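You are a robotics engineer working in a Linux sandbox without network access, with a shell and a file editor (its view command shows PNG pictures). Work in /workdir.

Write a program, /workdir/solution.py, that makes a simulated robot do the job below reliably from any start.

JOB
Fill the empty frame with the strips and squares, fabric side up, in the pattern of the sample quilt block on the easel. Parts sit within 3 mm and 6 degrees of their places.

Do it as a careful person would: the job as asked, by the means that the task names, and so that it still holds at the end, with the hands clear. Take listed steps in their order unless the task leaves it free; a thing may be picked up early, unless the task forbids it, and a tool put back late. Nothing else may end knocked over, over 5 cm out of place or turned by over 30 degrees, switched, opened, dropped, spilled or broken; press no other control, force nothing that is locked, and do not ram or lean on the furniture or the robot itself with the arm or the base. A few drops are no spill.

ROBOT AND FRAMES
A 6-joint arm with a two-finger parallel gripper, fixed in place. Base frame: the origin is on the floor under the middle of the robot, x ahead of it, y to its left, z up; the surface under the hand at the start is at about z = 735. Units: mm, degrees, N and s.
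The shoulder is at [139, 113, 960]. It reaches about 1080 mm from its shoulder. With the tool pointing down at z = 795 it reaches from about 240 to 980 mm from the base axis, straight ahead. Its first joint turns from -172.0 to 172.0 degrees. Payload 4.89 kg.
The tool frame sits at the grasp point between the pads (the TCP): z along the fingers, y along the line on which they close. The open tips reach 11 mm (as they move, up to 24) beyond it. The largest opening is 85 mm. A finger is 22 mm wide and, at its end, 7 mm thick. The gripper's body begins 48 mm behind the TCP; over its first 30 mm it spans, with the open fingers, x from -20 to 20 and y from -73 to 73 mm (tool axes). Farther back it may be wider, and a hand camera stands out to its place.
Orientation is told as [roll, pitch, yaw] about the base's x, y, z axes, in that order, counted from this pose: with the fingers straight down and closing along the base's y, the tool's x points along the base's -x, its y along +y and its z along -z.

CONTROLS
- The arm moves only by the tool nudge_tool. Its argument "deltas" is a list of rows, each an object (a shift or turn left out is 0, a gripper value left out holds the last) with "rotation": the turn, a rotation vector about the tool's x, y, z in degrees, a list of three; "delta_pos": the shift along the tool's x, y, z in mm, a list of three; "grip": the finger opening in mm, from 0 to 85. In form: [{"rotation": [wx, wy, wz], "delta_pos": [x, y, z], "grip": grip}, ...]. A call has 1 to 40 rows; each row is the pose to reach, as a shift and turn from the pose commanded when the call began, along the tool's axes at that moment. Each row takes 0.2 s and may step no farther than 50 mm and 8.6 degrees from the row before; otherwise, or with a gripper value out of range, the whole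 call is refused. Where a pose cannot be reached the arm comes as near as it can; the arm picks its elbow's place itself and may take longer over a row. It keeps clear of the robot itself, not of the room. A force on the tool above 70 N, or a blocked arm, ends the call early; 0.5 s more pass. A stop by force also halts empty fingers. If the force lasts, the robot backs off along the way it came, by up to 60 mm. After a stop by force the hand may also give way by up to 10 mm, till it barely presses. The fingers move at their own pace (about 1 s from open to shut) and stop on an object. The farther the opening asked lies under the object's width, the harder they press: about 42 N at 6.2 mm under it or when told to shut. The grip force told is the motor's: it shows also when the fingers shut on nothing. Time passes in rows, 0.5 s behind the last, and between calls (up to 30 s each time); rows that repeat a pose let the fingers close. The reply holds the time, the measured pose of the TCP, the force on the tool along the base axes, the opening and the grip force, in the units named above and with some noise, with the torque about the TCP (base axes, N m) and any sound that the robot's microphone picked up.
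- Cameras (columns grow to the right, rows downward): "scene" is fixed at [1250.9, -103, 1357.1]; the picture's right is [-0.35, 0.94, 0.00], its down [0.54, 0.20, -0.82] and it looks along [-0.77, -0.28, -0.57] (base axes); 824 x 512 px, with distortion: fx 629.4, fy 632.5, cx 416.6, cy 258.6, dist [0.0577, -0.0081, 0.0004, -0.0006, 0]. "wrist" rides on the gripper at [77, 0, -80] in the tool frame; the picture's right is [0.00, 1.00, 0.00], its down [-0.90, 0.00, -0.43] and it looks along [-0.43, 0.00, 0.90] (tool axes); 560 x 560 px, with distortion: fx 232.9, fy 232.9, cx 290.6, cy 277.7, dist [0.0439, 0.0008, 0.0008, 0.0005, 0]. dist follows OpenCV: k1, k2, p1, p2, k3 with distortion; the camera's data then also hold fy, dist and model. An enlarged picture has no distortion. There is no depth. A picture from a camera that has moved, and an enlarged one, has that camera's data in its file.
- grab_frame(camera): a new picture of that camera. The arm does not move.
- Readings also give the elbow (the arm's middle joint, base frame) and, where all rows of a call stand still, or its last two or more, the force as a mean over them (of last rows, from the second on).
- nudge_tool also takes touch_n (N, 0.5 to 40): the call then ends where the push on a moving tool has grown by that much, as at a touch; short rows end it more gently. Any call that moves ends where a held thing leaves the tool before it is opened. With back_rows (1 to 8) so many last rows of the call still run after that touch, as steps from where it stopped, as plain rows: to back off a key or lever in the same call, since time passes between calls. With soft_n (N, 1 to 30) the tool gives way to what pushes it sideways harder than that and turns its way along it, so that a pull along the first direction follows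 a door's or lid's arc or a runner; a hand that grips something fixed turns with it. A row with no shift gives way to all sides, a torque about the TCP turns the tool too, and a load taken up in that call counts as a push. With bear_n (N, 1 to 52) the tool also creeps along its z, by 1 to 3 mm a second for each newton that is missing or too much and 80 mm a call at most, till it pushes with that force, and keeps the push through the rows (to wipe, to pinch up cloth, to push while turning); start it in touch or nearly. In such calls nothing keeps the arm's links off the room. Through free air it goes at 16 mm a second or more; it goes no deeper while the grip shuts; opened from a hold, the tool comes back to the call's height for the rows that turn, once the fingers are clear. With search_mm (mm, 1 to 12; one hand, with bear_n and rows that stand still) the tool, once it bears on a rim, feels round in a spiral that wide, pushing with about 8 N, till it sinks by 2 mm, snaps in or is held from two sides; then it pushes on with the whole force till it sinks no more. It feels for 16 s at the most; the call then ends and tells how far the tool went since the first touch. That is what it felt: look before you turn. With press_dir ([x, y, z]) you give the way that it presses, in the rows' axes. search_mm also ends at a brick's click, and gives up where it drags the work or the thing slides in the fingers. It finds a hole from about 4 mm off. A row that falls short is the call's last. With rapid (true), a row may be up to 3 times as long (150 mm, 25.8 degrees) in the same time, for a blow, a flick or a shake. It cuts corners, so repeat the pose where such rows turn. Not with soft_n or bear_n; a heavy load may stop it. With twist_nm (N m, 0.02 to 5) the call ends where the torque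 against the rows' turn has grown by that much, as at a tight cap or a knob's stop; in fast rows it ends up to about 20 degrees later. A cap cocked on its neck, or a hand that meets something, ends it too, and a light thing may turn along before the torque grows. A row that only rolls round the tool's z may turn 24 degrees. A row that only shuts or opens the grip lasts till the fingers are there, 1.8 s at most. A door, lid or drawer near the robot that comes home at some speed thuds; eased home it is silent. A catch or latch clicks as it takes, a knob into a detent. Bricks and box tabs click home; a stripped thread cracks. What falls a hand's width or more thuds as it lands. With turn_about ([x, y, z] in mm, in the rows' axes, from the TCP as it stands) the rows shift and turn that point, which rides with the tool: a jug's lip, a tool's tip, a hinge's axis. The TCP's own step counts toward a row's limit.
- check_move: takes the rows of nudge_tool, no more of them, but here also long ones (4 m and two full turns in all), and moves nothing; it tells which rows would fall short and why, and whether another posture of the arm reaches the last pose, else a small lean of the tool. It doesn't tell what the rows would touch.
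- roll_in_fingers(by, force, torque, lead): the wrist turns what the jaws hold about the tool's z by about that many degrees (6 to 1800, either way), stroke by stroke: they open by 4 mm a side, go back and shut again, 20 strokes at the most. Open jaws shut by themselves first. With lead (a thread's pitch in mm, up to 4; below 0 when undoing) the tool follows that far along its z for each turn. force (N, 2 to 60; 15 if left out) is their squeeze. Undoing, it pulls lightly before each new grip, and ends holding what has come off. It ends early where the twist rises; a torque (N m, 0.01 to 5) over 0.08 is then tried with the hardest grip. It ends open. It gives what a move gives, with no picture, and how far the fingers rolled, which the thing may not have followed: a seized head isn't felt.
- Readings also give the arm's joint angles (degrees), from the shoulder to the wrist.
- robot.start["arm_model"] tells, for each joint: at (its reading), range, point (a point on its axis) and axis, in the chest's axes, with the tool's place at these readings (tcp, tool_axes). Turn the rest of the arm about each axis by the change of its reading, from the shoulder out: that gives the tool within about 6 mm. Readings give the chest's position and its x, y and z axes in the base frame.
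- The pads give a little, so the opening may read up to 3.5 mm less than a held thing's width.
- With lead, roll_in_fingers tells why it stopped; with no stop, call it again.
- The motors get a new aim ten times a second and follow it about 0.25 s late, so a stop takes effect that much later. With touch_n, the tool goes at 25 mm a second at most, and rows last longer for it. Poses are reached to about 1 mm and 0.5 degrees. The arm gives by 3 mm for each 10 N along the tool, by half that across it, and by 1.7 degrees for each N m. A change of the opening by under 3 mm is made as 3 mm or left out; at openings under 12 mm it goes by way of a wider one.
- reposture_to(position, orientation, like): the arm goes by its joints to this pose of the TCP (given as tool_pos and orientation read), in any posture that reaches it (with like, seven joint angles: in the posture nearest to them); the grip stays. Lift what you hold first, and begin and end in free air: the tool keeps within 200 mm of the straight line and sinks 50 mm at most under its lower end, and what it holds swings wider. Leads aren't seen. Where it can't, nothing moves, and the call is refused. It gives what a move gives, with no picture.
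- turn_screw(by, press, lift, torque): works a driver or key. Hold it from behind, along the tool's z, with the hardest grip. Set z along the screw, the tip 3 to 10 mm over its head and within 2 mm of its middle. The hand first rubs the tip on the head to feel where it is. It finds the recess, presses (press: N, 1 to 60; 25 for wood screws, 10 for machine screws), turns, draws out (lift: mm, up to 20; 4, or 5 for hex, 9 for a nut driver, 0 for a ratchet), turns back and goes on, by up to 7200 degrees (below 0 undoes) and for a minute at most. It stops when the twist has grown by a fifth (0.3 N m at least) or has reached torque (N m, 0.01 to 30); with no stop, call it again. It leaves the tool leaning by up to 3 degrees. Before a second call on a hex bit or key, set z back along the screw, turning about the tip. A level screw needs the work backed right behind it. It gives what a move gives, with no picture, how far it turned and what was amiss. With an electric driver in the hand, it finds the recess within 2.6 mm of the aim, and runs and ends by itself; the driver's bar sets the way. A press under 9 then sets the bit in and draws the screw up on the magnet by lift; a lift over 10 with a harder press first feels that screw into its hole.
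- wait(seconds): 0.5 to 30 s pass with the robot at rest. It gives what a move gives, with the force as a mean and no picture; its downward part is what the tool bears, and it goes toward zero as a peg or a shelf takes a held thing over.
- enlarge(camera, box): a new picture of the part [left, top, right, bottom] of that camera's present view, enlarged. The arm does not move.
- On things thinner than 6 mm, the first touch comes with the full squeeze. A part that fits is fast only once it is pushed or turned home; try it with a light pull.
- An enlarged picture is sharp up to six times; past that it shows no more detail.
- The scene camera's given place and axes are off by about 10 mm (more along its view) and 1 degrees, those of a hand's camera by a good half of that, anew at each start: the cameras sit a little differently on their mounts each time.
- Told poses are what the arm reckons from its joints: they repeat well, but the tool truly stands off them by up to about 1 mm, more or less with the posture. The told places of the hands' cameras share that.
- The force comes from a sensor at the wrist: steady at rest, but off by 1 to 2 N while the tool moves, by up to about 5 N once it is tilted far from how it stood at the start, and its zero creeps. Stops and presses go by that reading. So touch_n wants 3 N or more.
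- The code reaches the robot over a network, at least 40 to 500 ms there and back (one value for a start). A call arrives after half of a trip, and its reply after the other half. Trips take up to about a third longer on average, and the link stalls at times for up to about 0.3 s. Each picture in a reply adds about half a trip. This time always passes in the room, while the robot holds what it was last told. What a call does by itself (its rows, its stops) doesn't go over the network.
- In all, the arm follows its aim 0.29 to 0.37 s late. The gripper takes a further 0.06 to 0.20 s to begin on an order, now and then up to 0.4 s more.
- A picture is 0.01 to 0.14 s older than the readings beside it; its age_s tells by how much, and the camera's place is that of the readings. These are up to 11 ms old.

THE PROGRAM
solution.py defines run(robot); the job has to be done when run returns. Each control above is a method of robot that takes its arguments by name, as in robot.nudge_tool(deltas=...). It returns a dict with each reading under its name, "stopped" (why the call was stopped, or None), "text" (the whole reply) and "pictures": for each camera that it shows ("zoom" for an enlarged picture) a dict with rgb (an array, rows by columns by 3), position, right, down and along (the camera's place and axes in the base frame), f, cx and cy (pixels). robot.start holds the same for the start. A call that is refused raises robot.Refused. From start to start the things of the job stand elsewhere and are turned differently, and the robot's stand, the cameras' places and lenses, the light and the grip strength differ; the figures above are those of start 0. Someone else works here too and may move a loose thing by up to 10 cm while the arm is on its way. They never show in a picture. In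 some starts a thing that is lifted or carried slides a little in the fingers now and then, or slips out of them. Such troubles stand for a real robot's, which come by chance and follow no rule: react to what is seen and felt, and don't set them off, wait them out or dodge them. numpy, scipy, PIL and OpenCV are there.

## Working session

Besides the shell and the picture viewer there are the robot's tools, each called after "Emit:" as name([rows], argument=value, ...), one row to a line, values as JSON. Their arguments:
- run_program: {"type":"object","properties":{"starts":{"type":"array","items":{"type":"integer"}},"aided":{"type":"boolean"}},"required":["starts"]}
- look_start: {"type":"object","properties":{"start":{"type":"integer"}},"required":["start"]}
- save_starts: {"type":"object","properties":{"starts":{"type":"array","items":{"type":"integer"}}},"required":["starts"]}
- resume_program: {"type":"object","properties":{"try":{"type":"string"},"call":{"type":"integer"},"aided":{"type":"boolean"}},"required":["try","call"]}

Start 0 reads:
time: 0.0
tool_pos: [604.2, -218.6, 1077.1]
orientation: [-0.1, 0.0, 0.0]
ft_force: [0.0, 0.0, 0.0]
moment: [0.0, 0.0, 0.0]
opening: 85.2
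finger_force: 0.1
joint angles: [-35.1, 11.3, 0.0, 87.2, 98.5, 90.1, -35.1]
elbow: [132.1, -41.9, 1377.0]
chest position: [0.0, 0.1, 960.0]
chest axes: [[1.0, 0.0, 0.0], [0.0, 1.0, 0.0], [0.0, 0.0, 1.0]]
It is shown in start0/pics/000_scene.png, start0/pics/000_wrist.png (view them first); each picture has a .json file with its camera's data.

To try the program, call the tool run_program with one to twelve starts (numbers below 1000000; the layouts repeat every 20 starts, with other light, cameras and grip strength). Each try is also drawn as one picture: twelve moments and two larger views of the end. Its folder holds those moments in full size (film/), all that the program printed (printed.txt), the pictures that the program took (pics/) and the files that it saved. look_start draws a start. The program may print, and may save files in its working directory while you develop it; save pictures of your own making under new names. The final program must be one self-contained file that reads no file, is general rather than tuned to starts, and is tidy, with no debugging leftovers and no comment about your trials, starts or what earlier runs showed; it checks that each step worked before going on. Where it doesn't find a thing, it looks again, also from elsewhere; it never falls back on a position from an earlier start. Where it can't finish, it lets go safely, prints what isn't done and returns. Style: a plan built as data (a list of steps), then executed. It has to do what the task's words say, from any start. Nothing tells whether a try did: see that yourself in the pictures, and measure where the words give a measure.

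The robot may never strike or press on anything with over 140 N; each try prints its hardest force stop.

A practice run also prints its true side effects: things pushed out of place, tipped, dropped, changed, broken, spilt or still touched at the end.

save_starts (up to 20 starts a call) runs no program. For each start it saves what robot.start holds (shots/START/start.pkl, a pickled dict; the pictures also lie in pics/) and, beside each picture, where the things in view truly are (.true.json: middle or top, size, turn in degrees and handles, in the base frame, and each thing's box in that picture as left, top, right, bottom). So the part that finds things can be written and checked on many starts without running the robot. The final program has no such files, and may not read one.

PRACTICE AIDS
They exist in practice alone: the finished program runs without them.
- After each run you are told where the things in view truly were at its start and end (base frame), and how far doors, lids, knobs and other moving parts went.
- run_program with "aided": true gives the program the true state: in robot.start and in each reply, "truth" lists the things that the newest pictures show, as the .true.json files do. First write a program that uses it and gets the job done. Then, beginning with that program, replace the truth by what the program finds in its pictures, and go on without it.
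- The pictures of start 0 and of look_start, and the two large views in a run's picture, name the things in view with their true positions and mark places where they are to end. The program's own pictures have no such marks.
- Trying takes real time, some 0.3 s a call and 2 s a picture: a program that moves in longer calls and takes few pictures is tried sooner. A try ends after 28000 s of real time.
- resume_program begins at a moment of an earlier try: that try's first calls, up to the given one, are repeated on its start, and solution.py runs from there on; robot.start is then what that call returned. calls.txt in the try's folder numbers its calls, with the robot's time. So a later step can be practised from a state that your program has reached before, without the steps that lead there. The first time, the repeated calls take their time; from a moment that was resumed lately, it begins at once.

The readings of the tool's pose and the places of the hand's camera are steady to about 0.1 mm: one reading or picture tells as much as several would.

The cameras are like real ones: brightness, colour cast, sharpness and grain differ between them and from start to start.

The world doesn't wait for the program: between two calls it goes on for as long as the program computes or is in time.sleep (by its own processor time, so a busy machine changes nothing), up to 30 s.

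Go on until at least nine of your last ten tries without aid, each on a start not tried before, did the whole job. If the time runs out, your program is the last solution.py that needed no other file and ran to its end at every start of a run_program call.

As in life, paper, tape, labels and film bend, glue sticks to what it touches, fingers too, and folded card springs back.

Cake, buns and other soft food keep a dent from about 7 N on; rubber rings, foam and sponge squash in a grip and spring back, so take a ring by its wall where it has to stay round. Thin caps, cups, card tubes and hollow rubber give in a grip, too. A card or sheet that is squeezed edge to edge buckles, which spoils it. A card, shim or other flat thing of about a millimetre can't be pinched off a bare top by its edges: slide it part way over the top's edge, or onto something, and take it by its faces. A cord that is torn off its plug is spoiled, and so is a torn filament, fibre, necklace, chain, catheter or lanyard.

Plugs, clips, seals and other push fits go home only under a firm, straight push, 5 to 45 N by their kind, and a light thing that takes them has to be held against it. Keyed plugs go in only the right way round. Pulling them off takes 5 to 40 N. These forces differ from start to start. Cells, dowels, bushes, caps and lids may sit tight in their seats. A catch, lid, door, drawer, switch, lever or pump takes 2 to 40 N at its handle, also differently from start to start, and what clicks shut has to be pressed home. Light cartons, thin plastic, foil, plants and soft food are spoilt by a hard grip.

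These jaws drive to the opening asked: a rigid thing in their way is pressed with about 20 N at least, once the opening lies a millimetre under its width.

```bash
cd /workdir; ls -laR . | head -50; cat start0/pics/*.json; nproc; python3 -V
```

```text
.:
total 16
drwxr-xr-x  4 agent agent 4096 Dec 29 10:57 .
drwxr-xr-x 22 root  root  4096 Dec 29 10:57 ..
drwxr-xr-x  2 agent agent 4096 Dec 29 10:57 pics
drwxr-xr-x  3 agent agent 4096 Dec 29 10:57 start0

./pics:
total 8
drwxr-xr-x 2 agent agent 4096 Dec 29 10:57 .
drwxr-xr-x 4 agent agent 4096 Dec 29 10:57 ..

./start0:
total 12
drwxr-xr-x 3 agent agent 4096 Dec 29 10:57 .
drwxr-xr-x 4 agent agent 4096 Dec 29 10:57 ..
drwxr-xr-x 2 agent agent 4096 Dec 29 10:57 pics

./start0/pics:
total 1056
drwxr-xr-x 2 agent agent   4096 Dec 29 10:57 .
drwxr-xr-x 3 agent agent   4096 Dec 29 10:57 ..
-rw-r--r-- 1 agent agent    274 Jan  1  1970 000_scene.json
-rw-r--r-- 1 agent agent 563849 Jan  1  1970 000_scene.png
-rw-r--r-- 1 agent agent    273 Jan  1  1970 000_wrist.json
-rw-r--r-- 1 agent agent 498480 Jan  1  1970 000_wrist.png
{"position": [1250.9, -103.0, 1357.1], "right": [-0.3479, 0.9375, 0.0], "down": [0.5388, 0.2, -0.8184], "along": [-0.7672, -0.2847, -0.5747], "f": 629.4, "cx": 416.6, "cy": 258.6, "fy": 632.5, "dist": [0.0577, -0.0081, 0.0004, -0.0006, 0], "model": "radial", "age_s": 0.051}{"position": [527.4, -218.1, 1157.2], "right": [0.0022, 1.0, -0.0005], "down": [0.9025, -0.0018, 0.4307], "along": [0.4307, -0.0014, -0.9025], "f": 232.9, "cx": 290.6, "cy": 277.7, "fy": 232.9, "dist": [0.0439, 0.0008, 0.0008, 0.0005, 0], "model": "radial", "age_s": 0.033}2
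Python 3.13.15
```

View /workdir/start0/pics/000_scene.png

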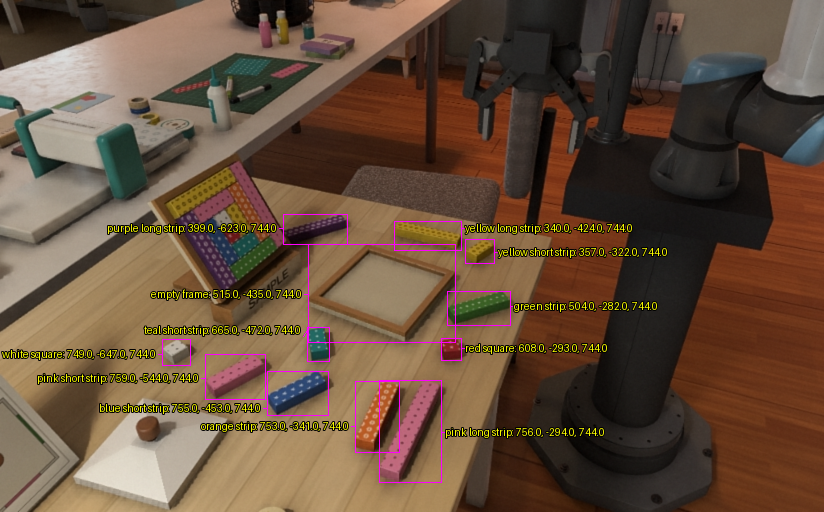

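View /workdir/start0/pics/000_wrist.png

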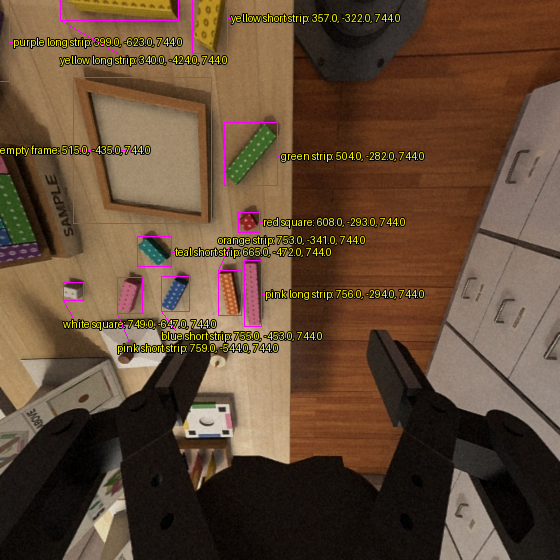

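Emit:
save_starts(starts=[0,1,2,3,4,5,6,7,8,9,10,11,12,13,14,15,16,17,18,19])

```text
shots/0: start.pkl, pics/000_scene.true.json, pics/000_wrist.true.json
shots/1: start.pkl, pics/000_scene.true.json, pics/000_wrist.true.json
shots/2: start.pkl, pics/000_scene.true.json, pics/000_wrist.true.json
shots/3: start.pkl, pics/000_scene.true.json, pics/000_wrist.true.json
shots/4: start.pkl, pics/000_scene.true.json, pics/000_wrist.true.json
shots/5: start.pkl, pics/000_scene.true.json, pics/000_wrist.true.json
shots/6: start.pkl, pics/000_scene.true.json, pics/000_wrist.true.json
shots/7: start.pkl, pics/000_scene.true.json, pics/000_wrist.true.json
shots/8: start.pkl, pics/000_scene.true.json, pics/000_wrist.true.json
shots/9: start.pkl, pics/000_scene.true.json, pics/000_wrist.true.json
shots/10: start.pkl, pics/000_scene.true.json, pics/000_wrist.true.json
shots/11: start.pkl, pics/000_scene.true.json, pics/000_wrist.true.json
shots/12: start.pkl, pics/000_scene.true.json, pics/000_wrist.true.json
shots/13: start.pkl, pics/000_scene.true.json, pics/000_wrist.true.json
shots/14: start.pkl, pics/000_scene.true.json, pics/000_wrist.true.json
shots/15: start.pkl, pics/000_scene.true.json, pics/000_wrist.true.json
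shots/16: start.pkl, pics/000_scene.true.json, pics/000_wrist.true.json
shots/17: start.pkl, pics/000_scene.true.json, pics/000_wrist.true.json
shots/18: start.pkl, pics/000_scene.true.json, pics/000_wrist.true.json
shots/19: start.pkl, pics/000_scene.true.json, pics/000_wrist.true.json
```

```bash
cd /workdir; ls shots/0 shots/0/pics; cat shots/0/pics/000_scene.true.json; echo; python3 -c "
import pickle
d=pickle.load(open('shots/0/start.pkl','rb'))
for k,v in d.items():
    if k=='pictures':
        for c,p in v.items():
            print(c,{a:(b if a!='rgb' else b.shape) for a,b in p.items()})
    else: print(k,v)
"
```

```text
shots/0:
pics
start.pkl

shots/0/pics:
000_scene.json
000_scene.png
000_scene.true.json
000_wrist.json
000_wrist.png
000_wrist.true.json
{"time_s": 0.0, "things": [{"name": "empty frame", "centre": [515.0, -435.0, 744.0], "size": [169.0, 169.0, 19.0], "yaw": 173.0, "tilt": 0, "foot_top_z": [735.0, 754.0], "box": [308, 244, 455, 342]}, {"name": "red square", "centre": [608.0, -293.0, 744.0], "size": [24.0, 24.0, 18.0], "yaw": 29.0, "tilt": 0, "foot_top_z": [735.0, 753.0], "box": [441, 338, 461, 360]}, {"name": "white square", "centre": [749.0, -647.0, 744.0], "size": [24.0, 24.0, 18.0], "yaw": -110.0, "tilt": 0, "foot_top_z": [735.0, 753.0], "box": [162, 339, 190, 365]}, {"name": "yellow short strip", "centre": [357.0, -322.0, 744.0], "size": [48.0, 24.0, 18.0], "yaw": -23.0, "tilt": 0, "foot_top_z": [735.0, 753.0], "box": [465, 239, 494, 263]}, {"name": "teal short strip", "centre": [665.0, -472.0, 744.0], "size": [48.0, 24.0, 18.0], "yaw": -145.0, "tilt": 0, "foot_top_z": [735.0, 753.0], "box": [307, 327, 329, 361]}, {"name": "blue short strip", "centre": [755.0, -453.0, 744.0], "size": [72.0, 24.0, 18.0], "yaw": -33.0, "tilt": 0, "foot_top_z":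 [735.0, 753.0], "box": [267, 371, 328, 415]}, {"name": "pink short strip", "centre": [759.0, -544.0, 744.0], "size": [72.0, 24.0, 18.0], "yaw": 153.0, "tilt": 0, "foot_top_z": [735.0, 753.0], "box": [205, 354, 265, 399]}, {"name": "orange strip", "centre": [753.0, -341.0, 744.0], "size": [96.0, 24.0, 18.0], "yaw": -176.0, "tilt": 0, "foot_top_z": [735.0, 753.0], "box": [355, 381, 399, 452]}, {"name": "green strip", "centre": [504.0, -282.0, 744.0], "size": [96.0, 24.0, 18.0], "yaw": 135.0, "tilt": 0, "foot_top_z": [735.0, 753.0], "box": [447, 291, 510, 325]}, {"name": "purple long strip", "centre": [399.0, -623.0, 744.0], "size": [120.0, 24.0, 18.0], "yaw": 141.0, "tilt": 0, "foot_top_z": [735.0, 753.0], "box": [283, 214, 347, 244]}, {"name": "yellow long strip", "centre": [340.0, -424.0, 744.0], "size": [120.0, 24.0, 18.0], "yaw": -91.0, "tilt": 0, "foot_top_z": [735.0, 753.0], "box": [394, 221, 461, 250]}, {"name": "pink long strip", "centre": [756.0, -294.0, 744.0], "size": [144.0, 24.0, 18.0], "yaw": -180.0, "tilt": 0, "foot_top_z": [735.0, 753.0], "box": [379, 380, 441, 482]}]}
stopped None
text time: 0.0
tool_pos: [604.2, -218.6, 1077.1]
orientation: [-0.1, 0.0, 0.0]
ft_force: [0.0, 0.0, 0.0]
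moment: [0.0, 0.0, 0.0]
opening: 85.2
finger_force: 0.1
joint angles: [-35.1, 11.3, 0.0, 87.2, 98.5, 90.1, -35.1]
elbow: [132.1, -41.9, 1377.0]
chest position: [0.0, 0.1, 960.0]
chest axes: [[1.0, 0.0, 0.0], [0.0, 1.0, 0.0], [0.0, 0.0, 1.0]]
time 0.0
tool_pos [604.2, -218.6, 1077.1]
orientation [-0.1, 0.0, 0.0]
ft_force [0.0, 0.0, 0.0]
moment [0.0, 0.0, 0.0]
opening 85.2
finger_force 0.1
joint angles [-35.1, 11.3, 0.0, 87.2, 98.5, 90.1, -35.1]
elbow [132.1, -41.9, 1377.0]
chest position [0.0, 0.1, 960.0]
chest axes [[1.0, 0.0, 0.0], [0.0, 1.0, 0.0], [0.0, 0.0, 1.0]]
scene {'position': array([1250.9, -103. , 1357.1]), 'right': array([-0.3479,  0.9375,  0.    ]), 'down': array([ 0.5388,  0.2   , -0.8184]), 'along': array([-0.7672, -0.2847, -0.5747]), 'f': 629.4, 'cx': 416.6, 'cy': 258.6, 'fy': 632.5, 'dist': array([ 0.0577, -0.0081,  0.0004, -0.0006,  0.    ]), 'model': 'radial', 'age_s': 0.051, 'rgb': (512, 824, 3)}
wrist {'position': array([ 527.4, -218.1, 1157.2]), 'right': array([ 2.2e-03,  1.0e+00, -5.0e-04]), 'down': array([ 0.9025, -0.0018,  0.4307]), 'along': array([ 0.4307, -0.0014, -0.9025]), 'f': 232.9, 'cx': 290.6, 'cy': 277.7, 'fy': 232.9, 'dist': array([0.0439, 0.0008, 0.0008, 0.0005, 0.    ]), 'model': 'radial', 'age_s': 0.033, 'rgb': (560, 560, 3)}
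arm_model {'at': [-35.06, 11.31, 0.0, 87.17, 98.48, 90.07, -35.05], 'range': [[-170.0, 170.0], [-95.0, 112.0], [0.0, 0.0], [2.0, 164.0], [-66.0, 273.0], [-170.0, 170.0], [-175.0, 175.0]], 'point': [[60.0, 0.0, 0.0], [139.3, 113.0, 0.0], [139.3, 113.0, 0.0], [132.2, -42.1, 416.7], [449.6, -264.8, 358.9], [522.6, -160.9, 358.9], [604.4, -218.4, 258.9]], 'axis': [[0.0, 0.0, 1.0], [0.5744, 0.8186, 0.0], [0.0, 0.0, 0.0], [0.5744, 0.8186, 0.0], [-0.5744, -0.8186, 0.0], [-0.8186, 0.5744, 0.0001], [-0.0008, -0.001, -1.0]], 'slides': [False, False, False, False, False, False, False], 'tcp': [604.2, -218.5, 116.9], 'tool_axes': [[-1.0, 0.0, 0.0008], [0.0, 1.0, -0.001], [-0.0008, -0.001, -1.0]]}
```

```bash
cd /workdir; mkdir -p dev; cat > dev/mont.py <<'E'
import pickle,numpy as np,cv2
from PIL import Image
for g in range(4):
    ims=[pickle.load(open(f'shots/{i}/start.pkl','rb'))['pictures']['scene']['rgb'] for i in range(g*6,min(20,g*6+6))]
    while len(ims)<6: ims.append(np.zeros_like(ims[0]))
    ims=[cv2.resize(np.asarray(i),(824,512)) for i in ims]
    Image.fromarray(np.vstack([np.hstack(ims[k:k+2]) for k in (0,2,4)])).save(f'dev/m{g}.png')
E
python3 dev/mont.py
```

```text
(no output)
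```

View /workdir/dev/m0.png

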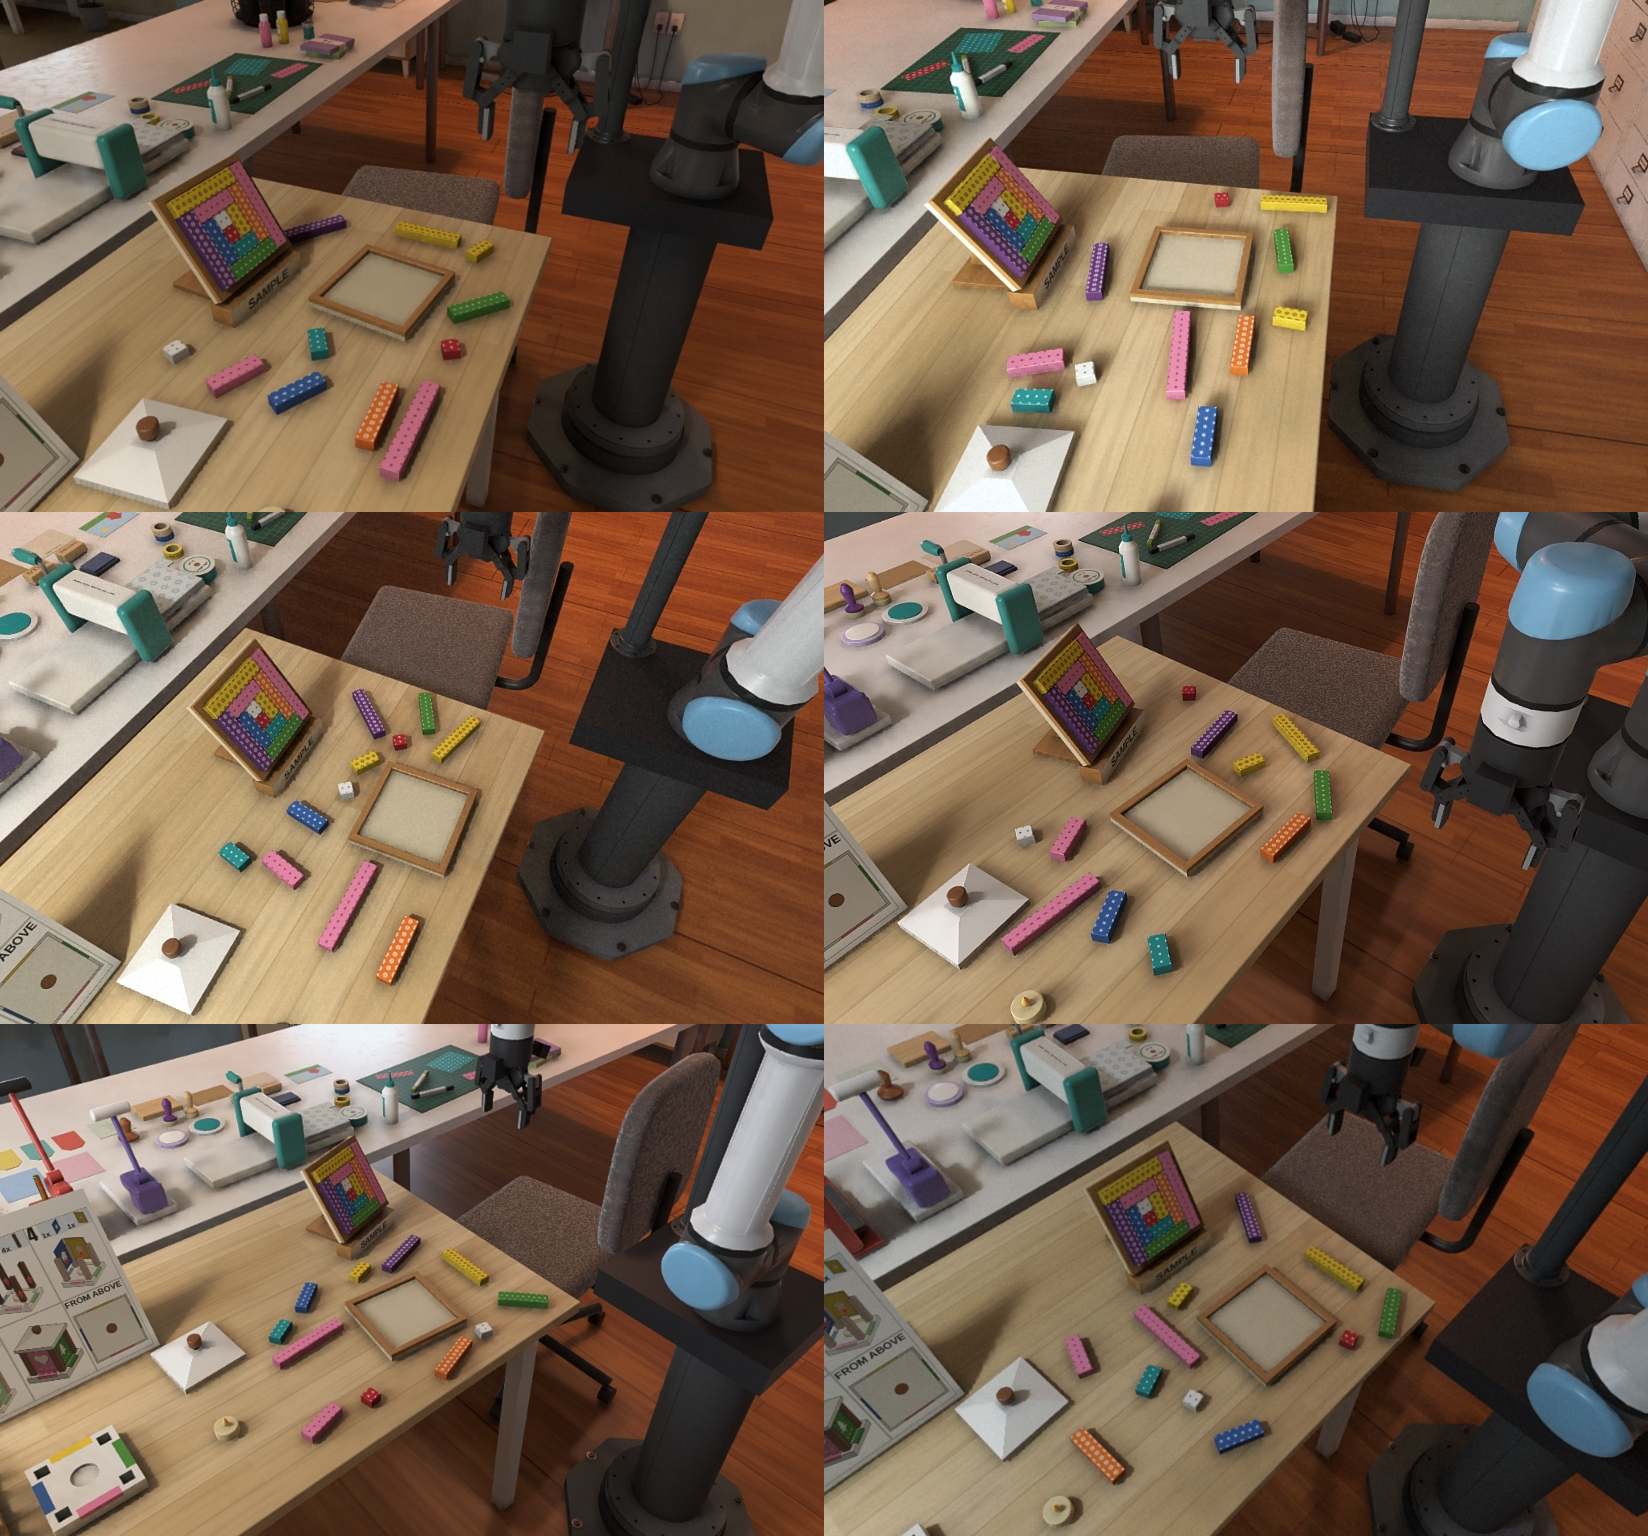

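View /workdir/dev/m1.png

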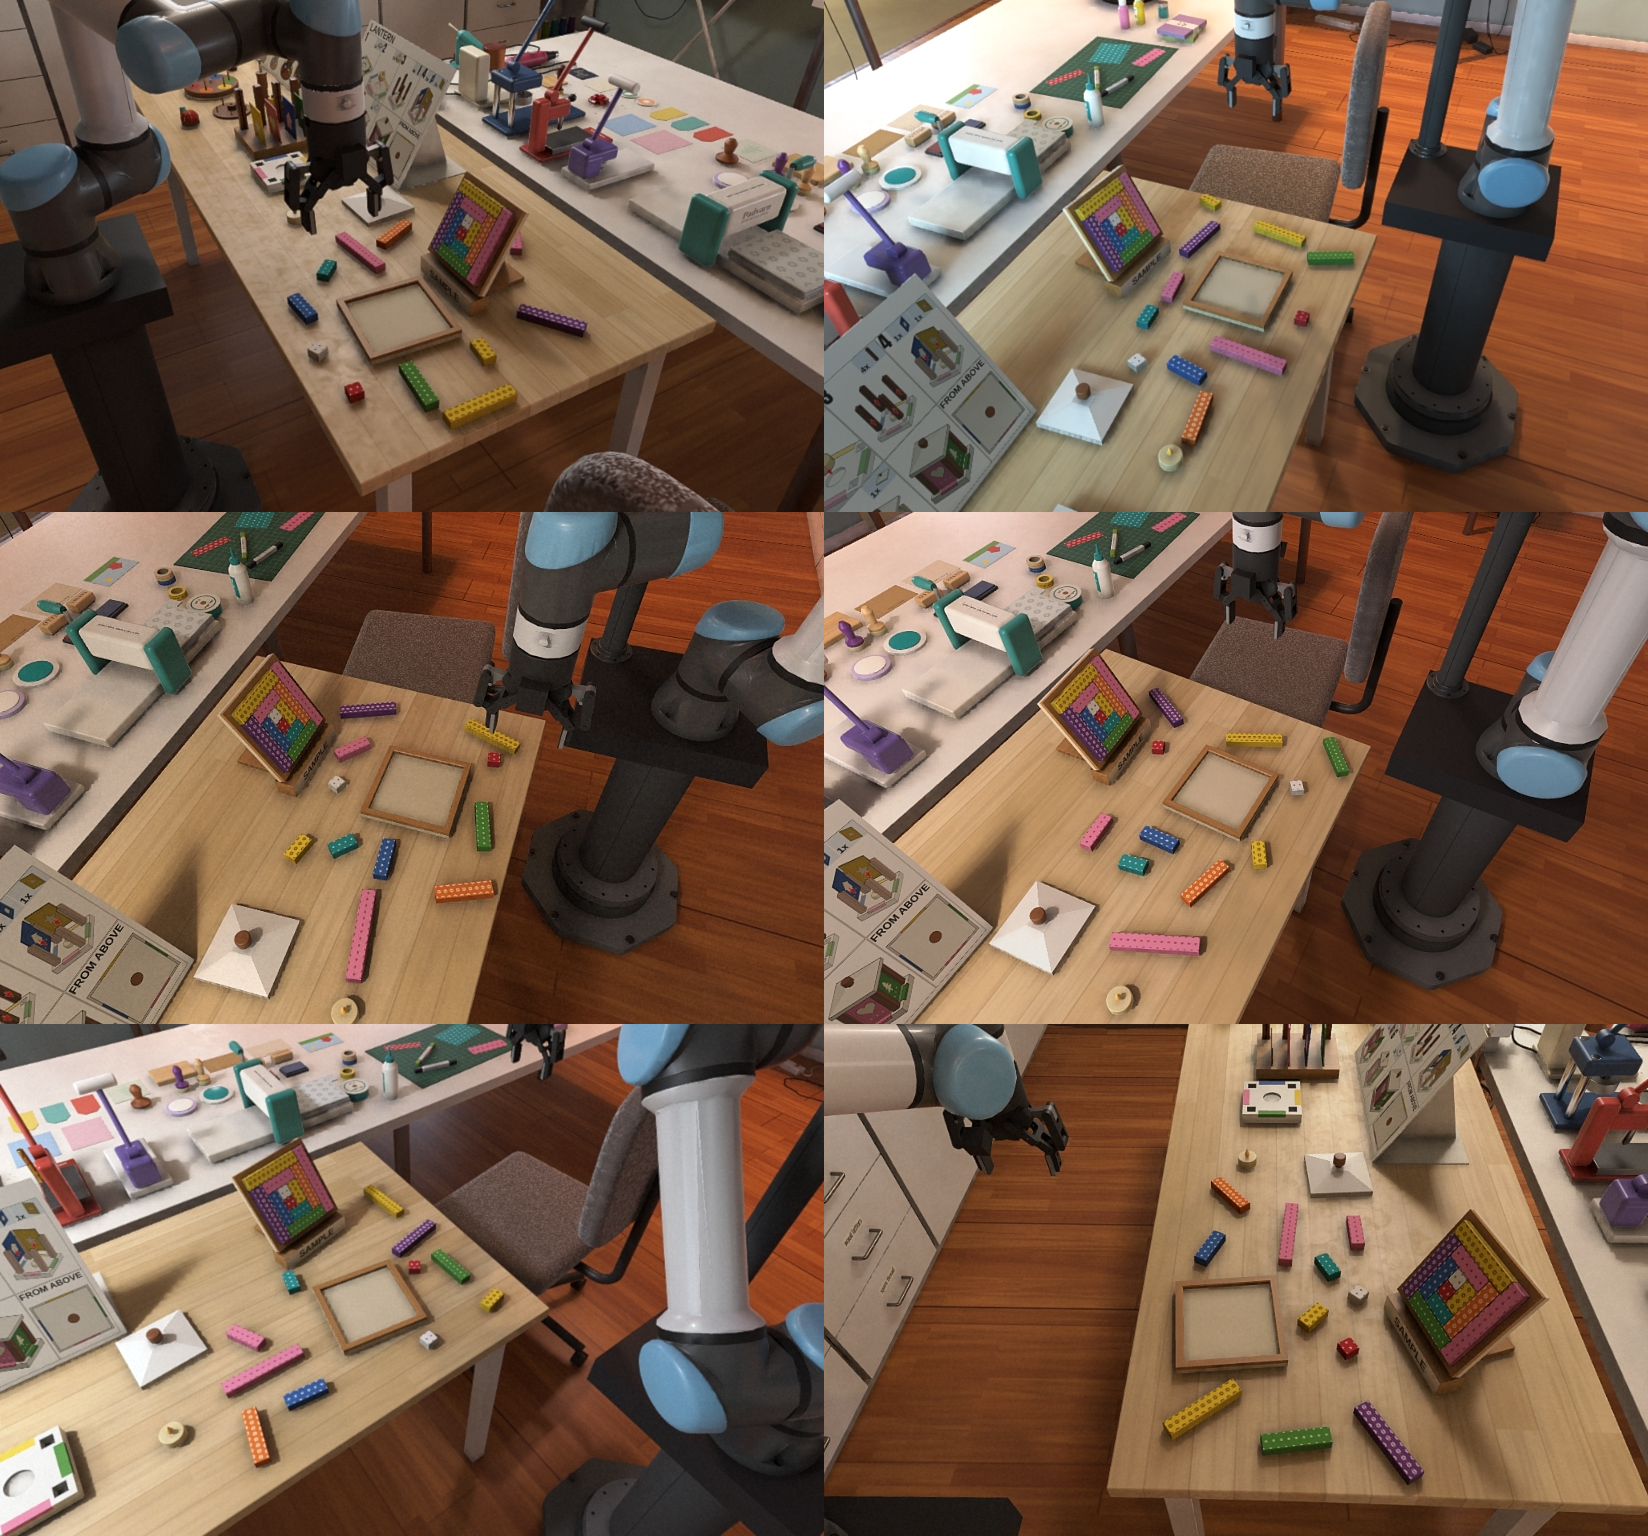

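View /workdir/dev/m2.png

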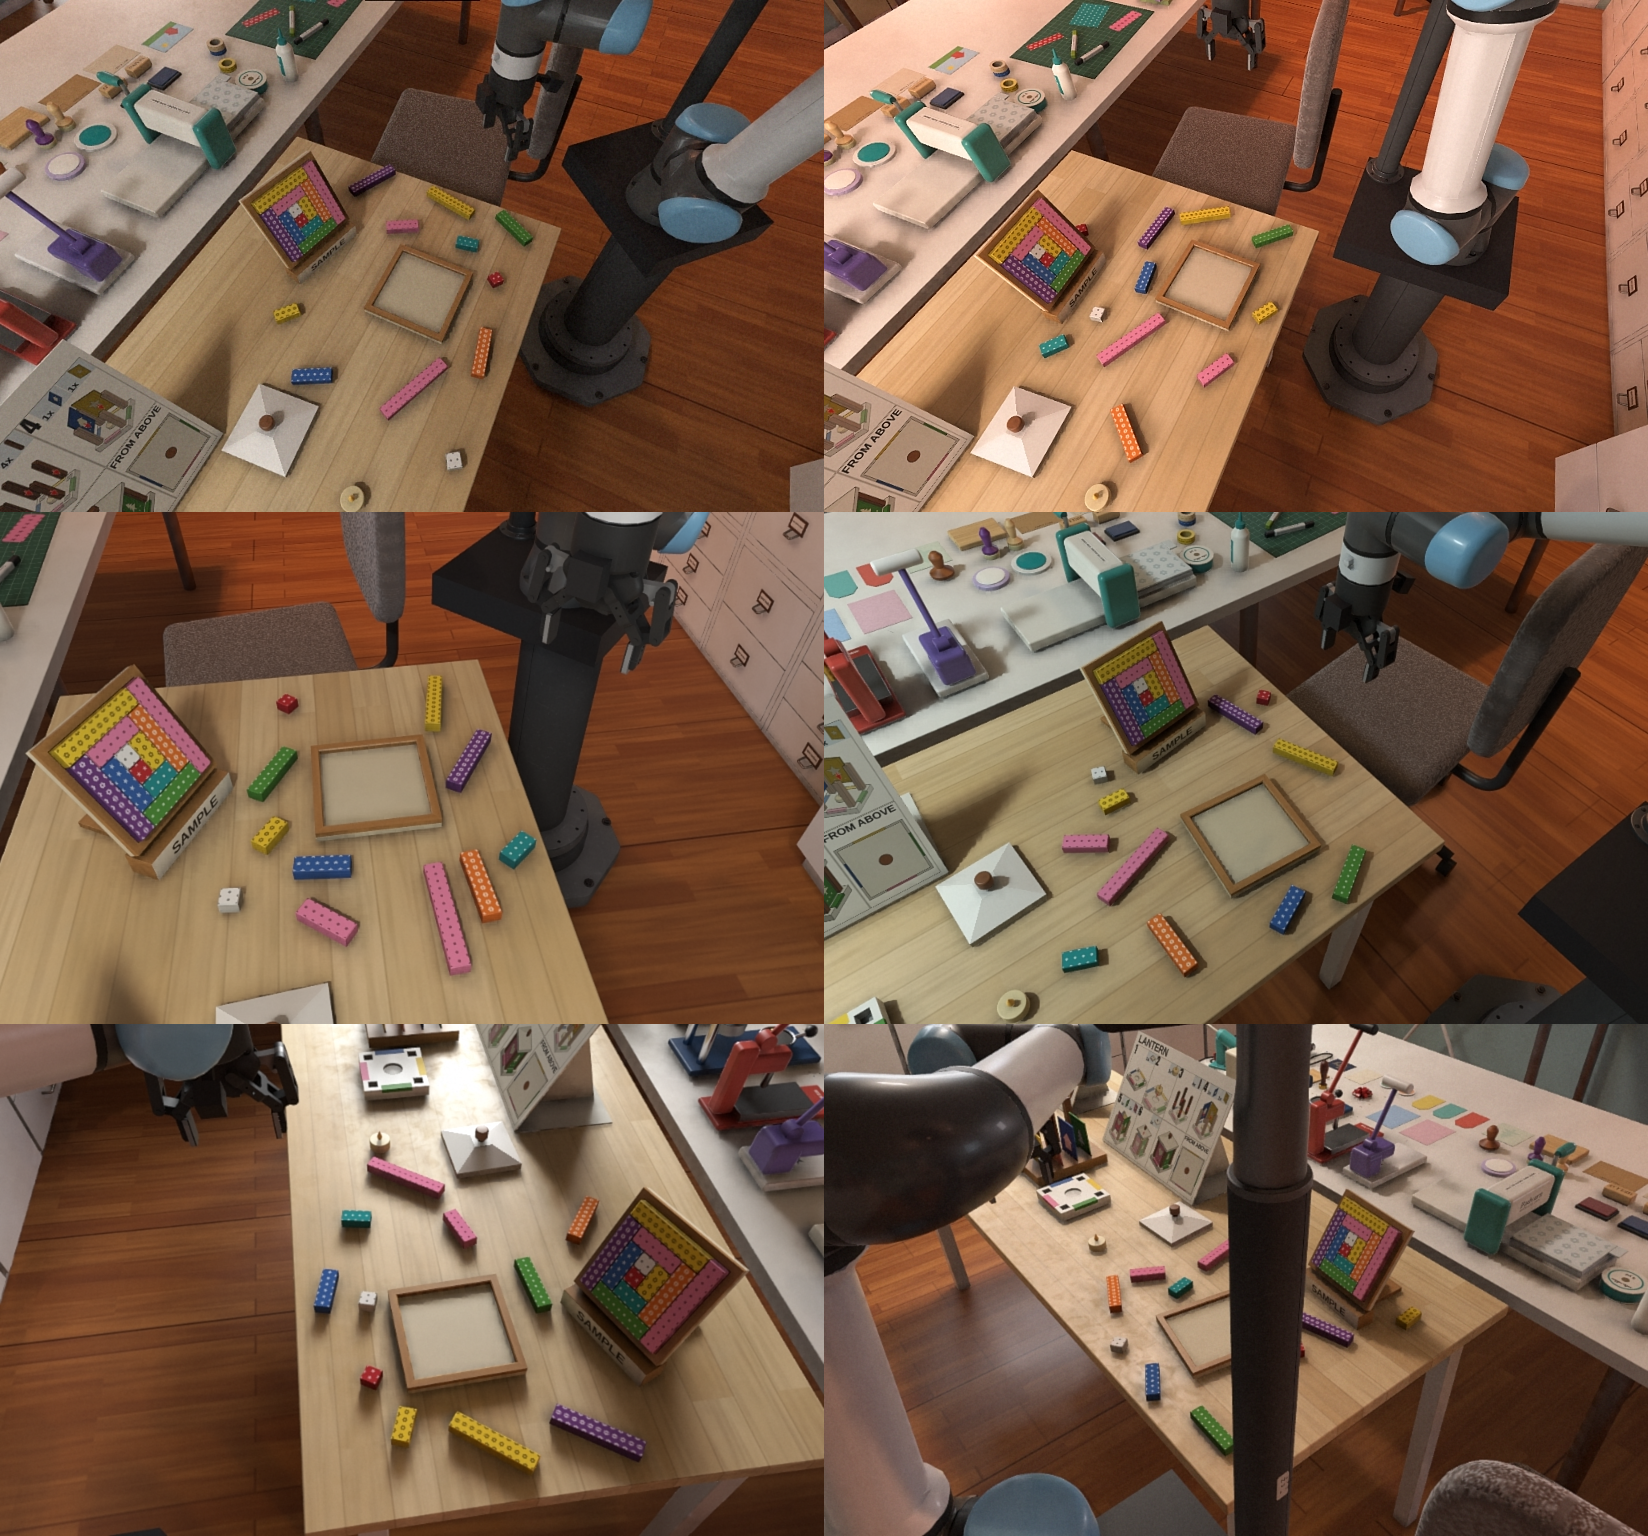

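```bash
cd /workdir; python3 -c "
import pickle,json,numpy as np
for i in range(20):
    d=pickle.load(open(f'shots/{i}/start.pkl','rb'))
    t=json.load(open(f'shots/{i}/pics/000_scene.true.json'))['things']
    fr=[x for x in t if 'frame' in x['name']][0]
    P=np.array([x['centre'] for x in t])
    s=d['pictures']['scene'];w=d['pictures']['wrist']
    print(i,len(t),d['tool_pos'],d['orientation'],'fr',fr['centre'],fr['yaw'],fr['foot_top_z'],'rng',P.min(0)[:2],P.max(0)[:2],'tilt',max(x['tilt'] for x in t),d['chest position'],s['rgb'].shape,s['f'],w['rgb'].shape,w['f'],w['model'])
    print('    ',set(x['name'] for x in t)-set(x['name'] for x in json.load(open(f'shots/0/pics/000_scene.true.json'))['things']), d['joint angles'], np.round(w['position']-d['tool_pos'],1), w['along'], w['dist'])
"
```

```text
0 12 [604.2, -218.6, 1077.1] [-0.1, 0.0, 0.0] fr [515.0, -435.0, 744.0] 173.0 [735.0, 754.0] rng [ 340. -647.] [ 759. -282.] tilt 0 [0.0, 0.1, 960.0] (512, 824, 3) 629.4 (560, 560, 3) 232.9 radial
     set() [-35.1, 11.3, 0.0, 87.2, 98.5, 90.1, -35.1] [-76.8   0.5  80.1] [ 0.4307 -0.0014 -0.9025] [0.0439 0.0008 0.0008 0.0005 0.    ]
1 13 [229.0, -477.4, 1015.2] [0.0, 0.1, 0.0] fr [351.0, -484.0, 744.0] 2.0 [735.0, 754.0] rng [ 152. -775.] [ 655. -320.] tilt 0 [0.1, 0.1, 959.9] (512, 824, 3) 606.6 (560, 560, 3) 232.9 radial
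     {'quilt block sample'} [-85.8, 2.4, 0.0, 106.5, 108.9, 90.1, -85.8] [-76.8   0.   80. ] [ 0.4289  0.0012 -0.9033] [0.0439 0.0008 0.0008 0.0005 0.    ]
2 13 [138.1, -438.4, 999.7] [0.0, 0.0, -0.1] fr [439.0, -411.0, 744.0] 93.0 [735.0, 754.0] rng [ 216. -727.] [ 652. -337.] tilt 0 [0.0, -0.1, 960.0] (512, 824, 3) 537.8 (560, 560, 3) 232.9 radial
     {'quilt block sample'} [-97.4, -5.6, 0.0, 116.7, 111.2, 90.0, -97.4] [-77.2   0.   80.2] [ 0.4294 -0.0011 -0.9031] [0.0439 0.0008 0.0008 0.0005 0.    ]
3 12 [476.0, -112.4, 981.7] [0.0, 0.0, 0.0] fr [472.0, -541.0, 744.0] 175.0 [735.0, 754.0] rng [ 218. -744.] [ 720. -389.] tilt 0 [-0.1, -0.1, 960.0] (512, 824, 3) 676.0 (560, 560, 3) 232.9 radial
     set() [-33.2, -6.7, 0.0, 120.5, 113.8, 90.0, -33.2] [-77.3  -0.1  80.3] [ 0.4316 -0.0012 -0.9021] [0.0439 0.0008 0.0008 0.0005 0.    ]
4 13 [198.0, -459.2, 1041.6] [0.0, 0.0, 0.0] fr [492.0, -406.0, 744.0] 174.0 [735.0, 754.0] rng [ 292. -711.] [ 758. -261.] tilt 0 [-0.0, -0.0, 960.1] (512, 824, 3) 676.0 (560, 560, 3) 232.9 radial
     {'quilt block sample'} [-89.5, -2.5, 0.0, 107.4, 104.9, 90.0, -89.5] [-77.    0.3  80.2] [ 4.311e-01  1.000e-04 -9.023e-01] [0.0439 0.0008 0.0008 0.0005 0.    ]
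5 13 [135.2, -438.1, 1041.1] [0.0, 0.0, 0.0] fr [302.0, -445.0, 744.0] 178.0 [735.0, 754.0] rng [ 129. -719.] [ 645. -307.] tilt 0 [-0.0, 0.1, 960.0] (512, 824, 3) 587.4 (560, 560, 3) 232.9 radial
     {'quilt block sample'} [-97.8, -7.5, 0.0, 112.0, 104.5, 90.0, -97.8] [-77.4  -0.3  80. ] [ 4.304e-01  7.000e-04 -9.027e-01] [0.0439 0.0008 0.0008 0.0005 0.    ]
6 13 [459.9, 344.2, 1037.2] [0.0, 0.0, -0.1] fr [377.0, 469.0, 744.0] -5.0 [735.0, 754.0] rng [137. 313.] [620. 794.] tilt 0 [0.0, -0.0, 959.9] (512, 824, 3) 676.0 (560, 560, 3) 232.9 radial
     {'quilt block sample'} [26.0, 4.4, 0.0, 101.0, 105.4, 90.0, 26.1] [-76.7   0.3  80.5] [ 0.4286 -0.001  -0.9035] [0.0439 0.0008 0.0008 0.0005 0.    ]
7 13 [246.2, -492.8, 1020.3] [0.0, 0.0, 0.0] fr [485.0, -430.0, 744.0] 180.0 [735.0, 754.0] rng [ 239. -702.] [ 796. -287.] tilt 0 [0.0, 0.0, 959.9] (512, 824, 3) 676.0 (560, 560, 3) 232.9 radial
     {'quilt block sample'} [-84.1, 5.0, 0.0, 103.1, 108.0, 90.0, -84.1] [-76.7   0.   80. ] [ 4.314e-01  5.000e-04 -9.021e-01] [0.0439 0.0008 0.0008 0.0005 0.    ]
8 12 [439.6, -280.8, 1041.1] [0.0, 0.0, 0.0] fr [368.0, -465.0, 744.0] -178.0 [735.0, 754.0] rng [ 190. -636.] [ 664. -324.] tilt 0 [0.1, 0.2, 959.9] (512, 824, 3) 542.0 (560, 560, 3) 232.9 radial
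     set() [-53.0, -3.5, 0.0, 108.4, 104.9, 90.0, -53.0] [-76.9  -0.3  80.4] [ 4.297e-01  8.000e-04 -9.030e-01] [0.0439 0.0008 0.0008 0.0005 0.    ]
9 13 [200.8, -506.5, 1027.3] [0.1, 0.0, 0.0] fr [363.0, -489.0, 744.0] 180.0 [735.0, 754.0] rng [ 173. -779.] [ 683. -321.] tilt 0 [-0.1, -0.2, 960.2] (512, 824, 3) 541.9 (560, 560, 3) 232.9 radial
     {'quilt block sample'} [-89.2, 4.6, 0.0, 102.3, 106.8, 90.0, -89.3] [-76.9  -0.7  80. ] [ 4.304e-01  7.000e-04 -9.027e-01] [0.0439 0.0008 0.0008 0.0005 0.    ]
10 12 [-168.9, -757.6, 981.9] [0.0, 0.0, 0.1] fr [385.0, -576.0, 744.0] 171.0 [735.0, 754.0] rng [ 184. -816.] [ 675. -439.] tilt 0 [0.1, 0.1, 959.9] (512, 824, 3) 528.7 (560, 560, 3) 232.9 radial
     set() [-116.6, 43.1, 0.0, 53.7, 96.9, 90.0, -116.6] [-76.6   0.4  80.1] [ 0.4305  0.0015 -0.9026] [0.0439 0.0008 0.0008 0.0005 0.    ]
11 12 [552.8, -179.6, 987.6] [0.0, 0.0, 0.1] fr [470.0, -466.0, 744.0] 6.0 [735.0, 754.0] rng [ 269. -692.] [ 773. -425.] tilt 0 [0.1, 0.1, 960.0] (512, 824, 3) 607.4 (560, 560, 3) 232.9 radial
     set() [-34.8, 6.2, 0.0, 106.8, 113.0, 90.0, -34.9] [-76.7  -0.5  79.8] [ 0.4301  0.0013 -0.9028] [0.0439 0.0008 0.0008 0.0005 0.    ]
12 13 [423.0, -122.8, 989.6] [-0.1, -0.1, 0.0] fr [622.0, -1.0, 744.0] -135.0 [735.0, 754.0] rng [ 365. -323.] [887. 320.] tilt 0 [-0.1, 0.1, 960.0] (512, 824, 3) 478.6 (560, 560, 3) 232.9 radial
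     {'quilt block sample'} [-39.2, -14.7, 0.0, 125.5, 111.0, 90.0, -39.2] [-77.2   0.2  80.3] [ 0.4315 -0.0012 -0.9021] [0.0439 0.0008 0.0008 0.0005 0.    ]
13 12 [-49.4, -557.8, 1014.0] [0.1, 0.0, 0.0] fr [341.0, -443.0, 744.0] -91.0 [735.0, 754.0] rng [ 167. -777.] [ 676. -305.] tilt 0 [0.1, -0.0, 960.2] (512, 824, 3) 452.3 (560, 560, 3) 232.9 radial
     set() [-114.7, 10.8, 0.0, 97.2, 107.9, 90.0, -114.7] [-77.1  -0.2  80.1] [ 4.303e-01  5.000e-04 -9.027e-01] [0.0439 0.0008 0.0008 0.0005 0.    ]
14 12 [505.2, 233.0, 1015.3] [0.0, 0.0, 0.0] fr [612.0, 4.0, 744.0] -135.0 [735.0, 754.0] rng [ 412. -221.] [863. 228.] tilt 0 [0.2, 0.0, 960.1] (512, 824, 3) 665.3 (560, 560, 3) 232.9 radial
     set() [12.2, 1.8, 0.0, 107.1, 109.0, 90.0, 12.2] [-77.1   0.5  80.1] [ 0.4316  0.0015 -0.9021] [0.0439 0.0008 0.0008 0.0005 0.    ]
15 13 [191.6, -612.4, 976.3] [0.0, 0.0, 0.1] fr [409.0, -566.0, 744.0] -95.0 [735.0, 754.0] rng [ 196. -875.] [ 730. -412.] tilt 0 [-0.0, 0.1, 959.8] (512, 824, 3) 589.0 (560, 560, 3) 232.9 radial
     {'quilt block sample'} [-90.2, 20.1, 0.0, 91.0, 111.0, 90.0, -90.3] [-77.1  -0.2  80. ] [ 0.4311  0.0015 -0.9023] [0.0439 0.0008 0.0008 0.0005 0.    ]
16 12 [484.7, -349.4, 1075.2] [0.0, 0.0, 0.0] fr [404.0, -595.0, 744.0] -178.0 [735.0, 754.0] rng [ 222. -846.] [ 733. -415.] tilt 0 [0.1, 0.0, 960.1] (512, 824, 3) 659.3 (560, 560, 3) 232.9 radial
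     set() [-53.6, 6.3, 0.0, 93.3, 99.6, 90.0, -53.5] [-75.1   0.3  76.1] [ 0.4315 -0.0011 -0.9021] [0.0439 0.0008 0.0008 0.0005 0.    ]
17 12 [569.1, -231.2, 1068.9] [-0.1, 0.0, 0.0] fr [397.0, -468.0, 744.0] 169.0 [735.0, 754.0] rng [ 193. -776.] [ 780. -309.] tilt 0 [-0.1, 0.1, 959.8] (512, 824, 3) 676.0 (560, 560, 3) 232.9 radial
     {'battery tea light'} [-38.3, 7.7, 0.0, 92.6, 100.4, 90.0, -38.3] [-76.7  -0.2  80.4] [ 4.302e-01 -7.000e-04 -9.027e-01] [0.0439 0.0008 0.0008 0.0005 0.    ]
18 13 [292.6, -398.2, 1079.3] [0.0, 0.0, 0.0] fr [435.0, -480.0, 744.0] 180.0 [735.0, 754.0] rng [ 219. -747.] [ 679. -298.] tilt 0 [0.0, 0.1, 959.8] (512, 824, 3) 676.0 (560, 560, 3) 232.9 radial
     {'quilt block sample'} [-76.6, -6.2, 0.0, 105.2, 99.0, 90.0, -76.6] [-76.9  -0.2  79.9] [ 4.315e-01  6.000e-04 -9.021e-01] [0.0439 0.0008 0.0008 0.0005 0.    ]
19 13 [313.4, -481.2, 1046.9] [0.0, 0.0, 0.0] fr [435.0, -480.0, 744.0] 180.0 [735.0, 754.0] rng [ 231. -774.] [ 739. -325.] tilt 0 [-0.1, 0.1, 960.0] (512, 824, 3) 581.6 (560, 560, 3) 232.9 radial
     {'quilt block sample'} [-76.5, 6.2, 0.0, 97.6, 103.8, 90.0, -76.5] [-77.2   0.3  80.3] [ 4.304e-01  5.000e-04 -9.026e-01] [0.0439 0.0008 0.0008 0.0005 0.    ]
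```

```bash
cd /workdir; python3 -c "
import pickle,json,numpy as np
for i in range(20):
    t=json.load(open(f'shots/{i}/pics/000_scene.true.json'))['things']+json.load(open(f'shots/{i}/pics/000_wrist.true.json'))['things']
    seen=set()
    fr=[x for x in t if 'frame' in x['name']][0]
    for x in t:
        if x['name'] in seen: continue
        seen.add(x['name'])
        if 'strip' in x['name'] or 'square' in x['name'] or 'frame' in x['name']: continue
        print(i,fr['centre'],fr['yaw'],x)
"
cat > dev/mont2.py <<'E'
import pickle,numpy as np,cv2
from PIL import Image
ims=[pickle.load(open(f'shots/{i}/start.pkl','rb'))['pictures']['wrist']['rgb'] for i in range(20)]
Image.fromarray(np.vstack([np.hstack(ims[k:k+3]) for k in (0,3,6)])).save(f'dev/w0.png')
E
python3 dev/mont2.py
```

```text
1 [351.0, -484.0, 744.0] 2.0 {'name': 'quilt block sample', 'centre': [396.0, -775.0, 830.0], 'size': [170.0, 152.0, 190.0], 'yaw': -178.0, 'tilt': 0, 'foot_top_z': [735.0, 925.0], 'box': [99, 137, 253, 311]}
2 [439.0, -411.0, 744.0] 93.0 {'name': 'quilt block sample', 'centre': [423.0, -727.0, 830.0], 'size': [170.0, 152.0, 190.0], 'yaw': -178.0, 'tilt': 0, 'foot_top_z': [735.0, 925.0], 'box': [186, 126, 323, 286]}
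4 [492.0, -406.0, 744.0] 174.0 {'name': 'quilt block sample', 'centre': [411.0, -711.0, 830.0], 'size': [170.0, 152.0, 190.0], 'yaw': -162.0, 'tilt': 0, 'foot_top_z': [735.0, 925.0], 'box': [299, 111, 395, 237]}
5 [302.0, -445.0, 744.0] 178.0 {'name': 'quilt block sample', 'centre': [330.0, -719.0, 830.0], 'size': [170.0, 152.0, 190.0], 'yaw': 180.0, 'tilt': 0, 'foot_top_z': [735.0, 925.0], 'box': [259, 115, 387, 271]}
6 [377.0, 469.0, 744.0] -5.0 {'name': 'quilt block sample', 'centre': [344.0, 660.0, 830.0], 'size': [170.0, 152.0, 190.0], 'yaw': 2.0, 'tilt': 0, 'foot_top_z': [735.0, 925.0], 'box': [421, 171, 530, 317]}
7 [485.0, -430.0, 744.0] 180.0 {'name': 'quilt block sample', 'centre': [496.0, -702.0, 830.0], 'size': [170.0, 152.0, 190.0], 'yaw': 172.0, 'tilt': 0, 'foot_top_z': [735.0, 925.0], 'box': [238, 164, 347, 300]}
9 [363.0, -489.0, 744.0] 180.0 {'name': 'quilt block sample', 'centre': [372.0, -779.0, 830.0], 'size': [170.0, 152.0, 190.0], 'yaw': -176.0, 'tilt': 0, 'foot_top_z': [735.0, 925.0], 'box': [213, 135, 328, 274]}
12 [622.0, -1.0, 744.0] -135.0 {'name': 'quilt block sample', 'centre': [811.0, -216.0, 830.0], 'size': [170.0, 152.0, 190.0], 'yaw': -151.0, 'tilt': 0, 'foot_top_z': [735.0, 925.0], 'box': [238, 150, 356, 284]}
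15 [409.0, -566.0, 744.0] -95.0 {'name': 'quilt block sample', 'centre': [423.0, -875.0, 830.0], 'size': [170.0, 152.0, 190.0], 'yaw': -170.0, 'tilt': 0, 'foot_top_z': [735.0, 925.0], 'box': [255, 109, 381, 263]}
17 [397.0, -468.0, 744.0] 169.0 {'name': 'battery tea light', 'centre': [780.0, -435.0, 753.0], 'size': [38.0, 38.0, 36.0], 'yaw': -180.0, 'tilt': 0, 'foot_top_z': [735.0, 771.0], 'box': [264, 209, 283, 228]}
18 [435.0, -480.0, 744.0] 180.0 {'name': 'quilt block sample', 'centre': [430.0, -747.0, 830.0], 'size': [170.0, 152.0, 190.0], 'yaw': -164.0, 'tilt': 0, 'foot_top_z': [735.0, 925.0], 'box': [207, 70, 347, 239]}
19 [435.0, -480.0, 744.0] 180.0 {'name': 'quilt block sample', 'centre': [430.0, -774.0, 830.0], 'size': [170.0, 152.0, 190.0], 'yaw': -174.0, 'tilt': 0, 'foot_top_z': [735.0, 925.0], 'box': [214, 141, 332, 285]}
```

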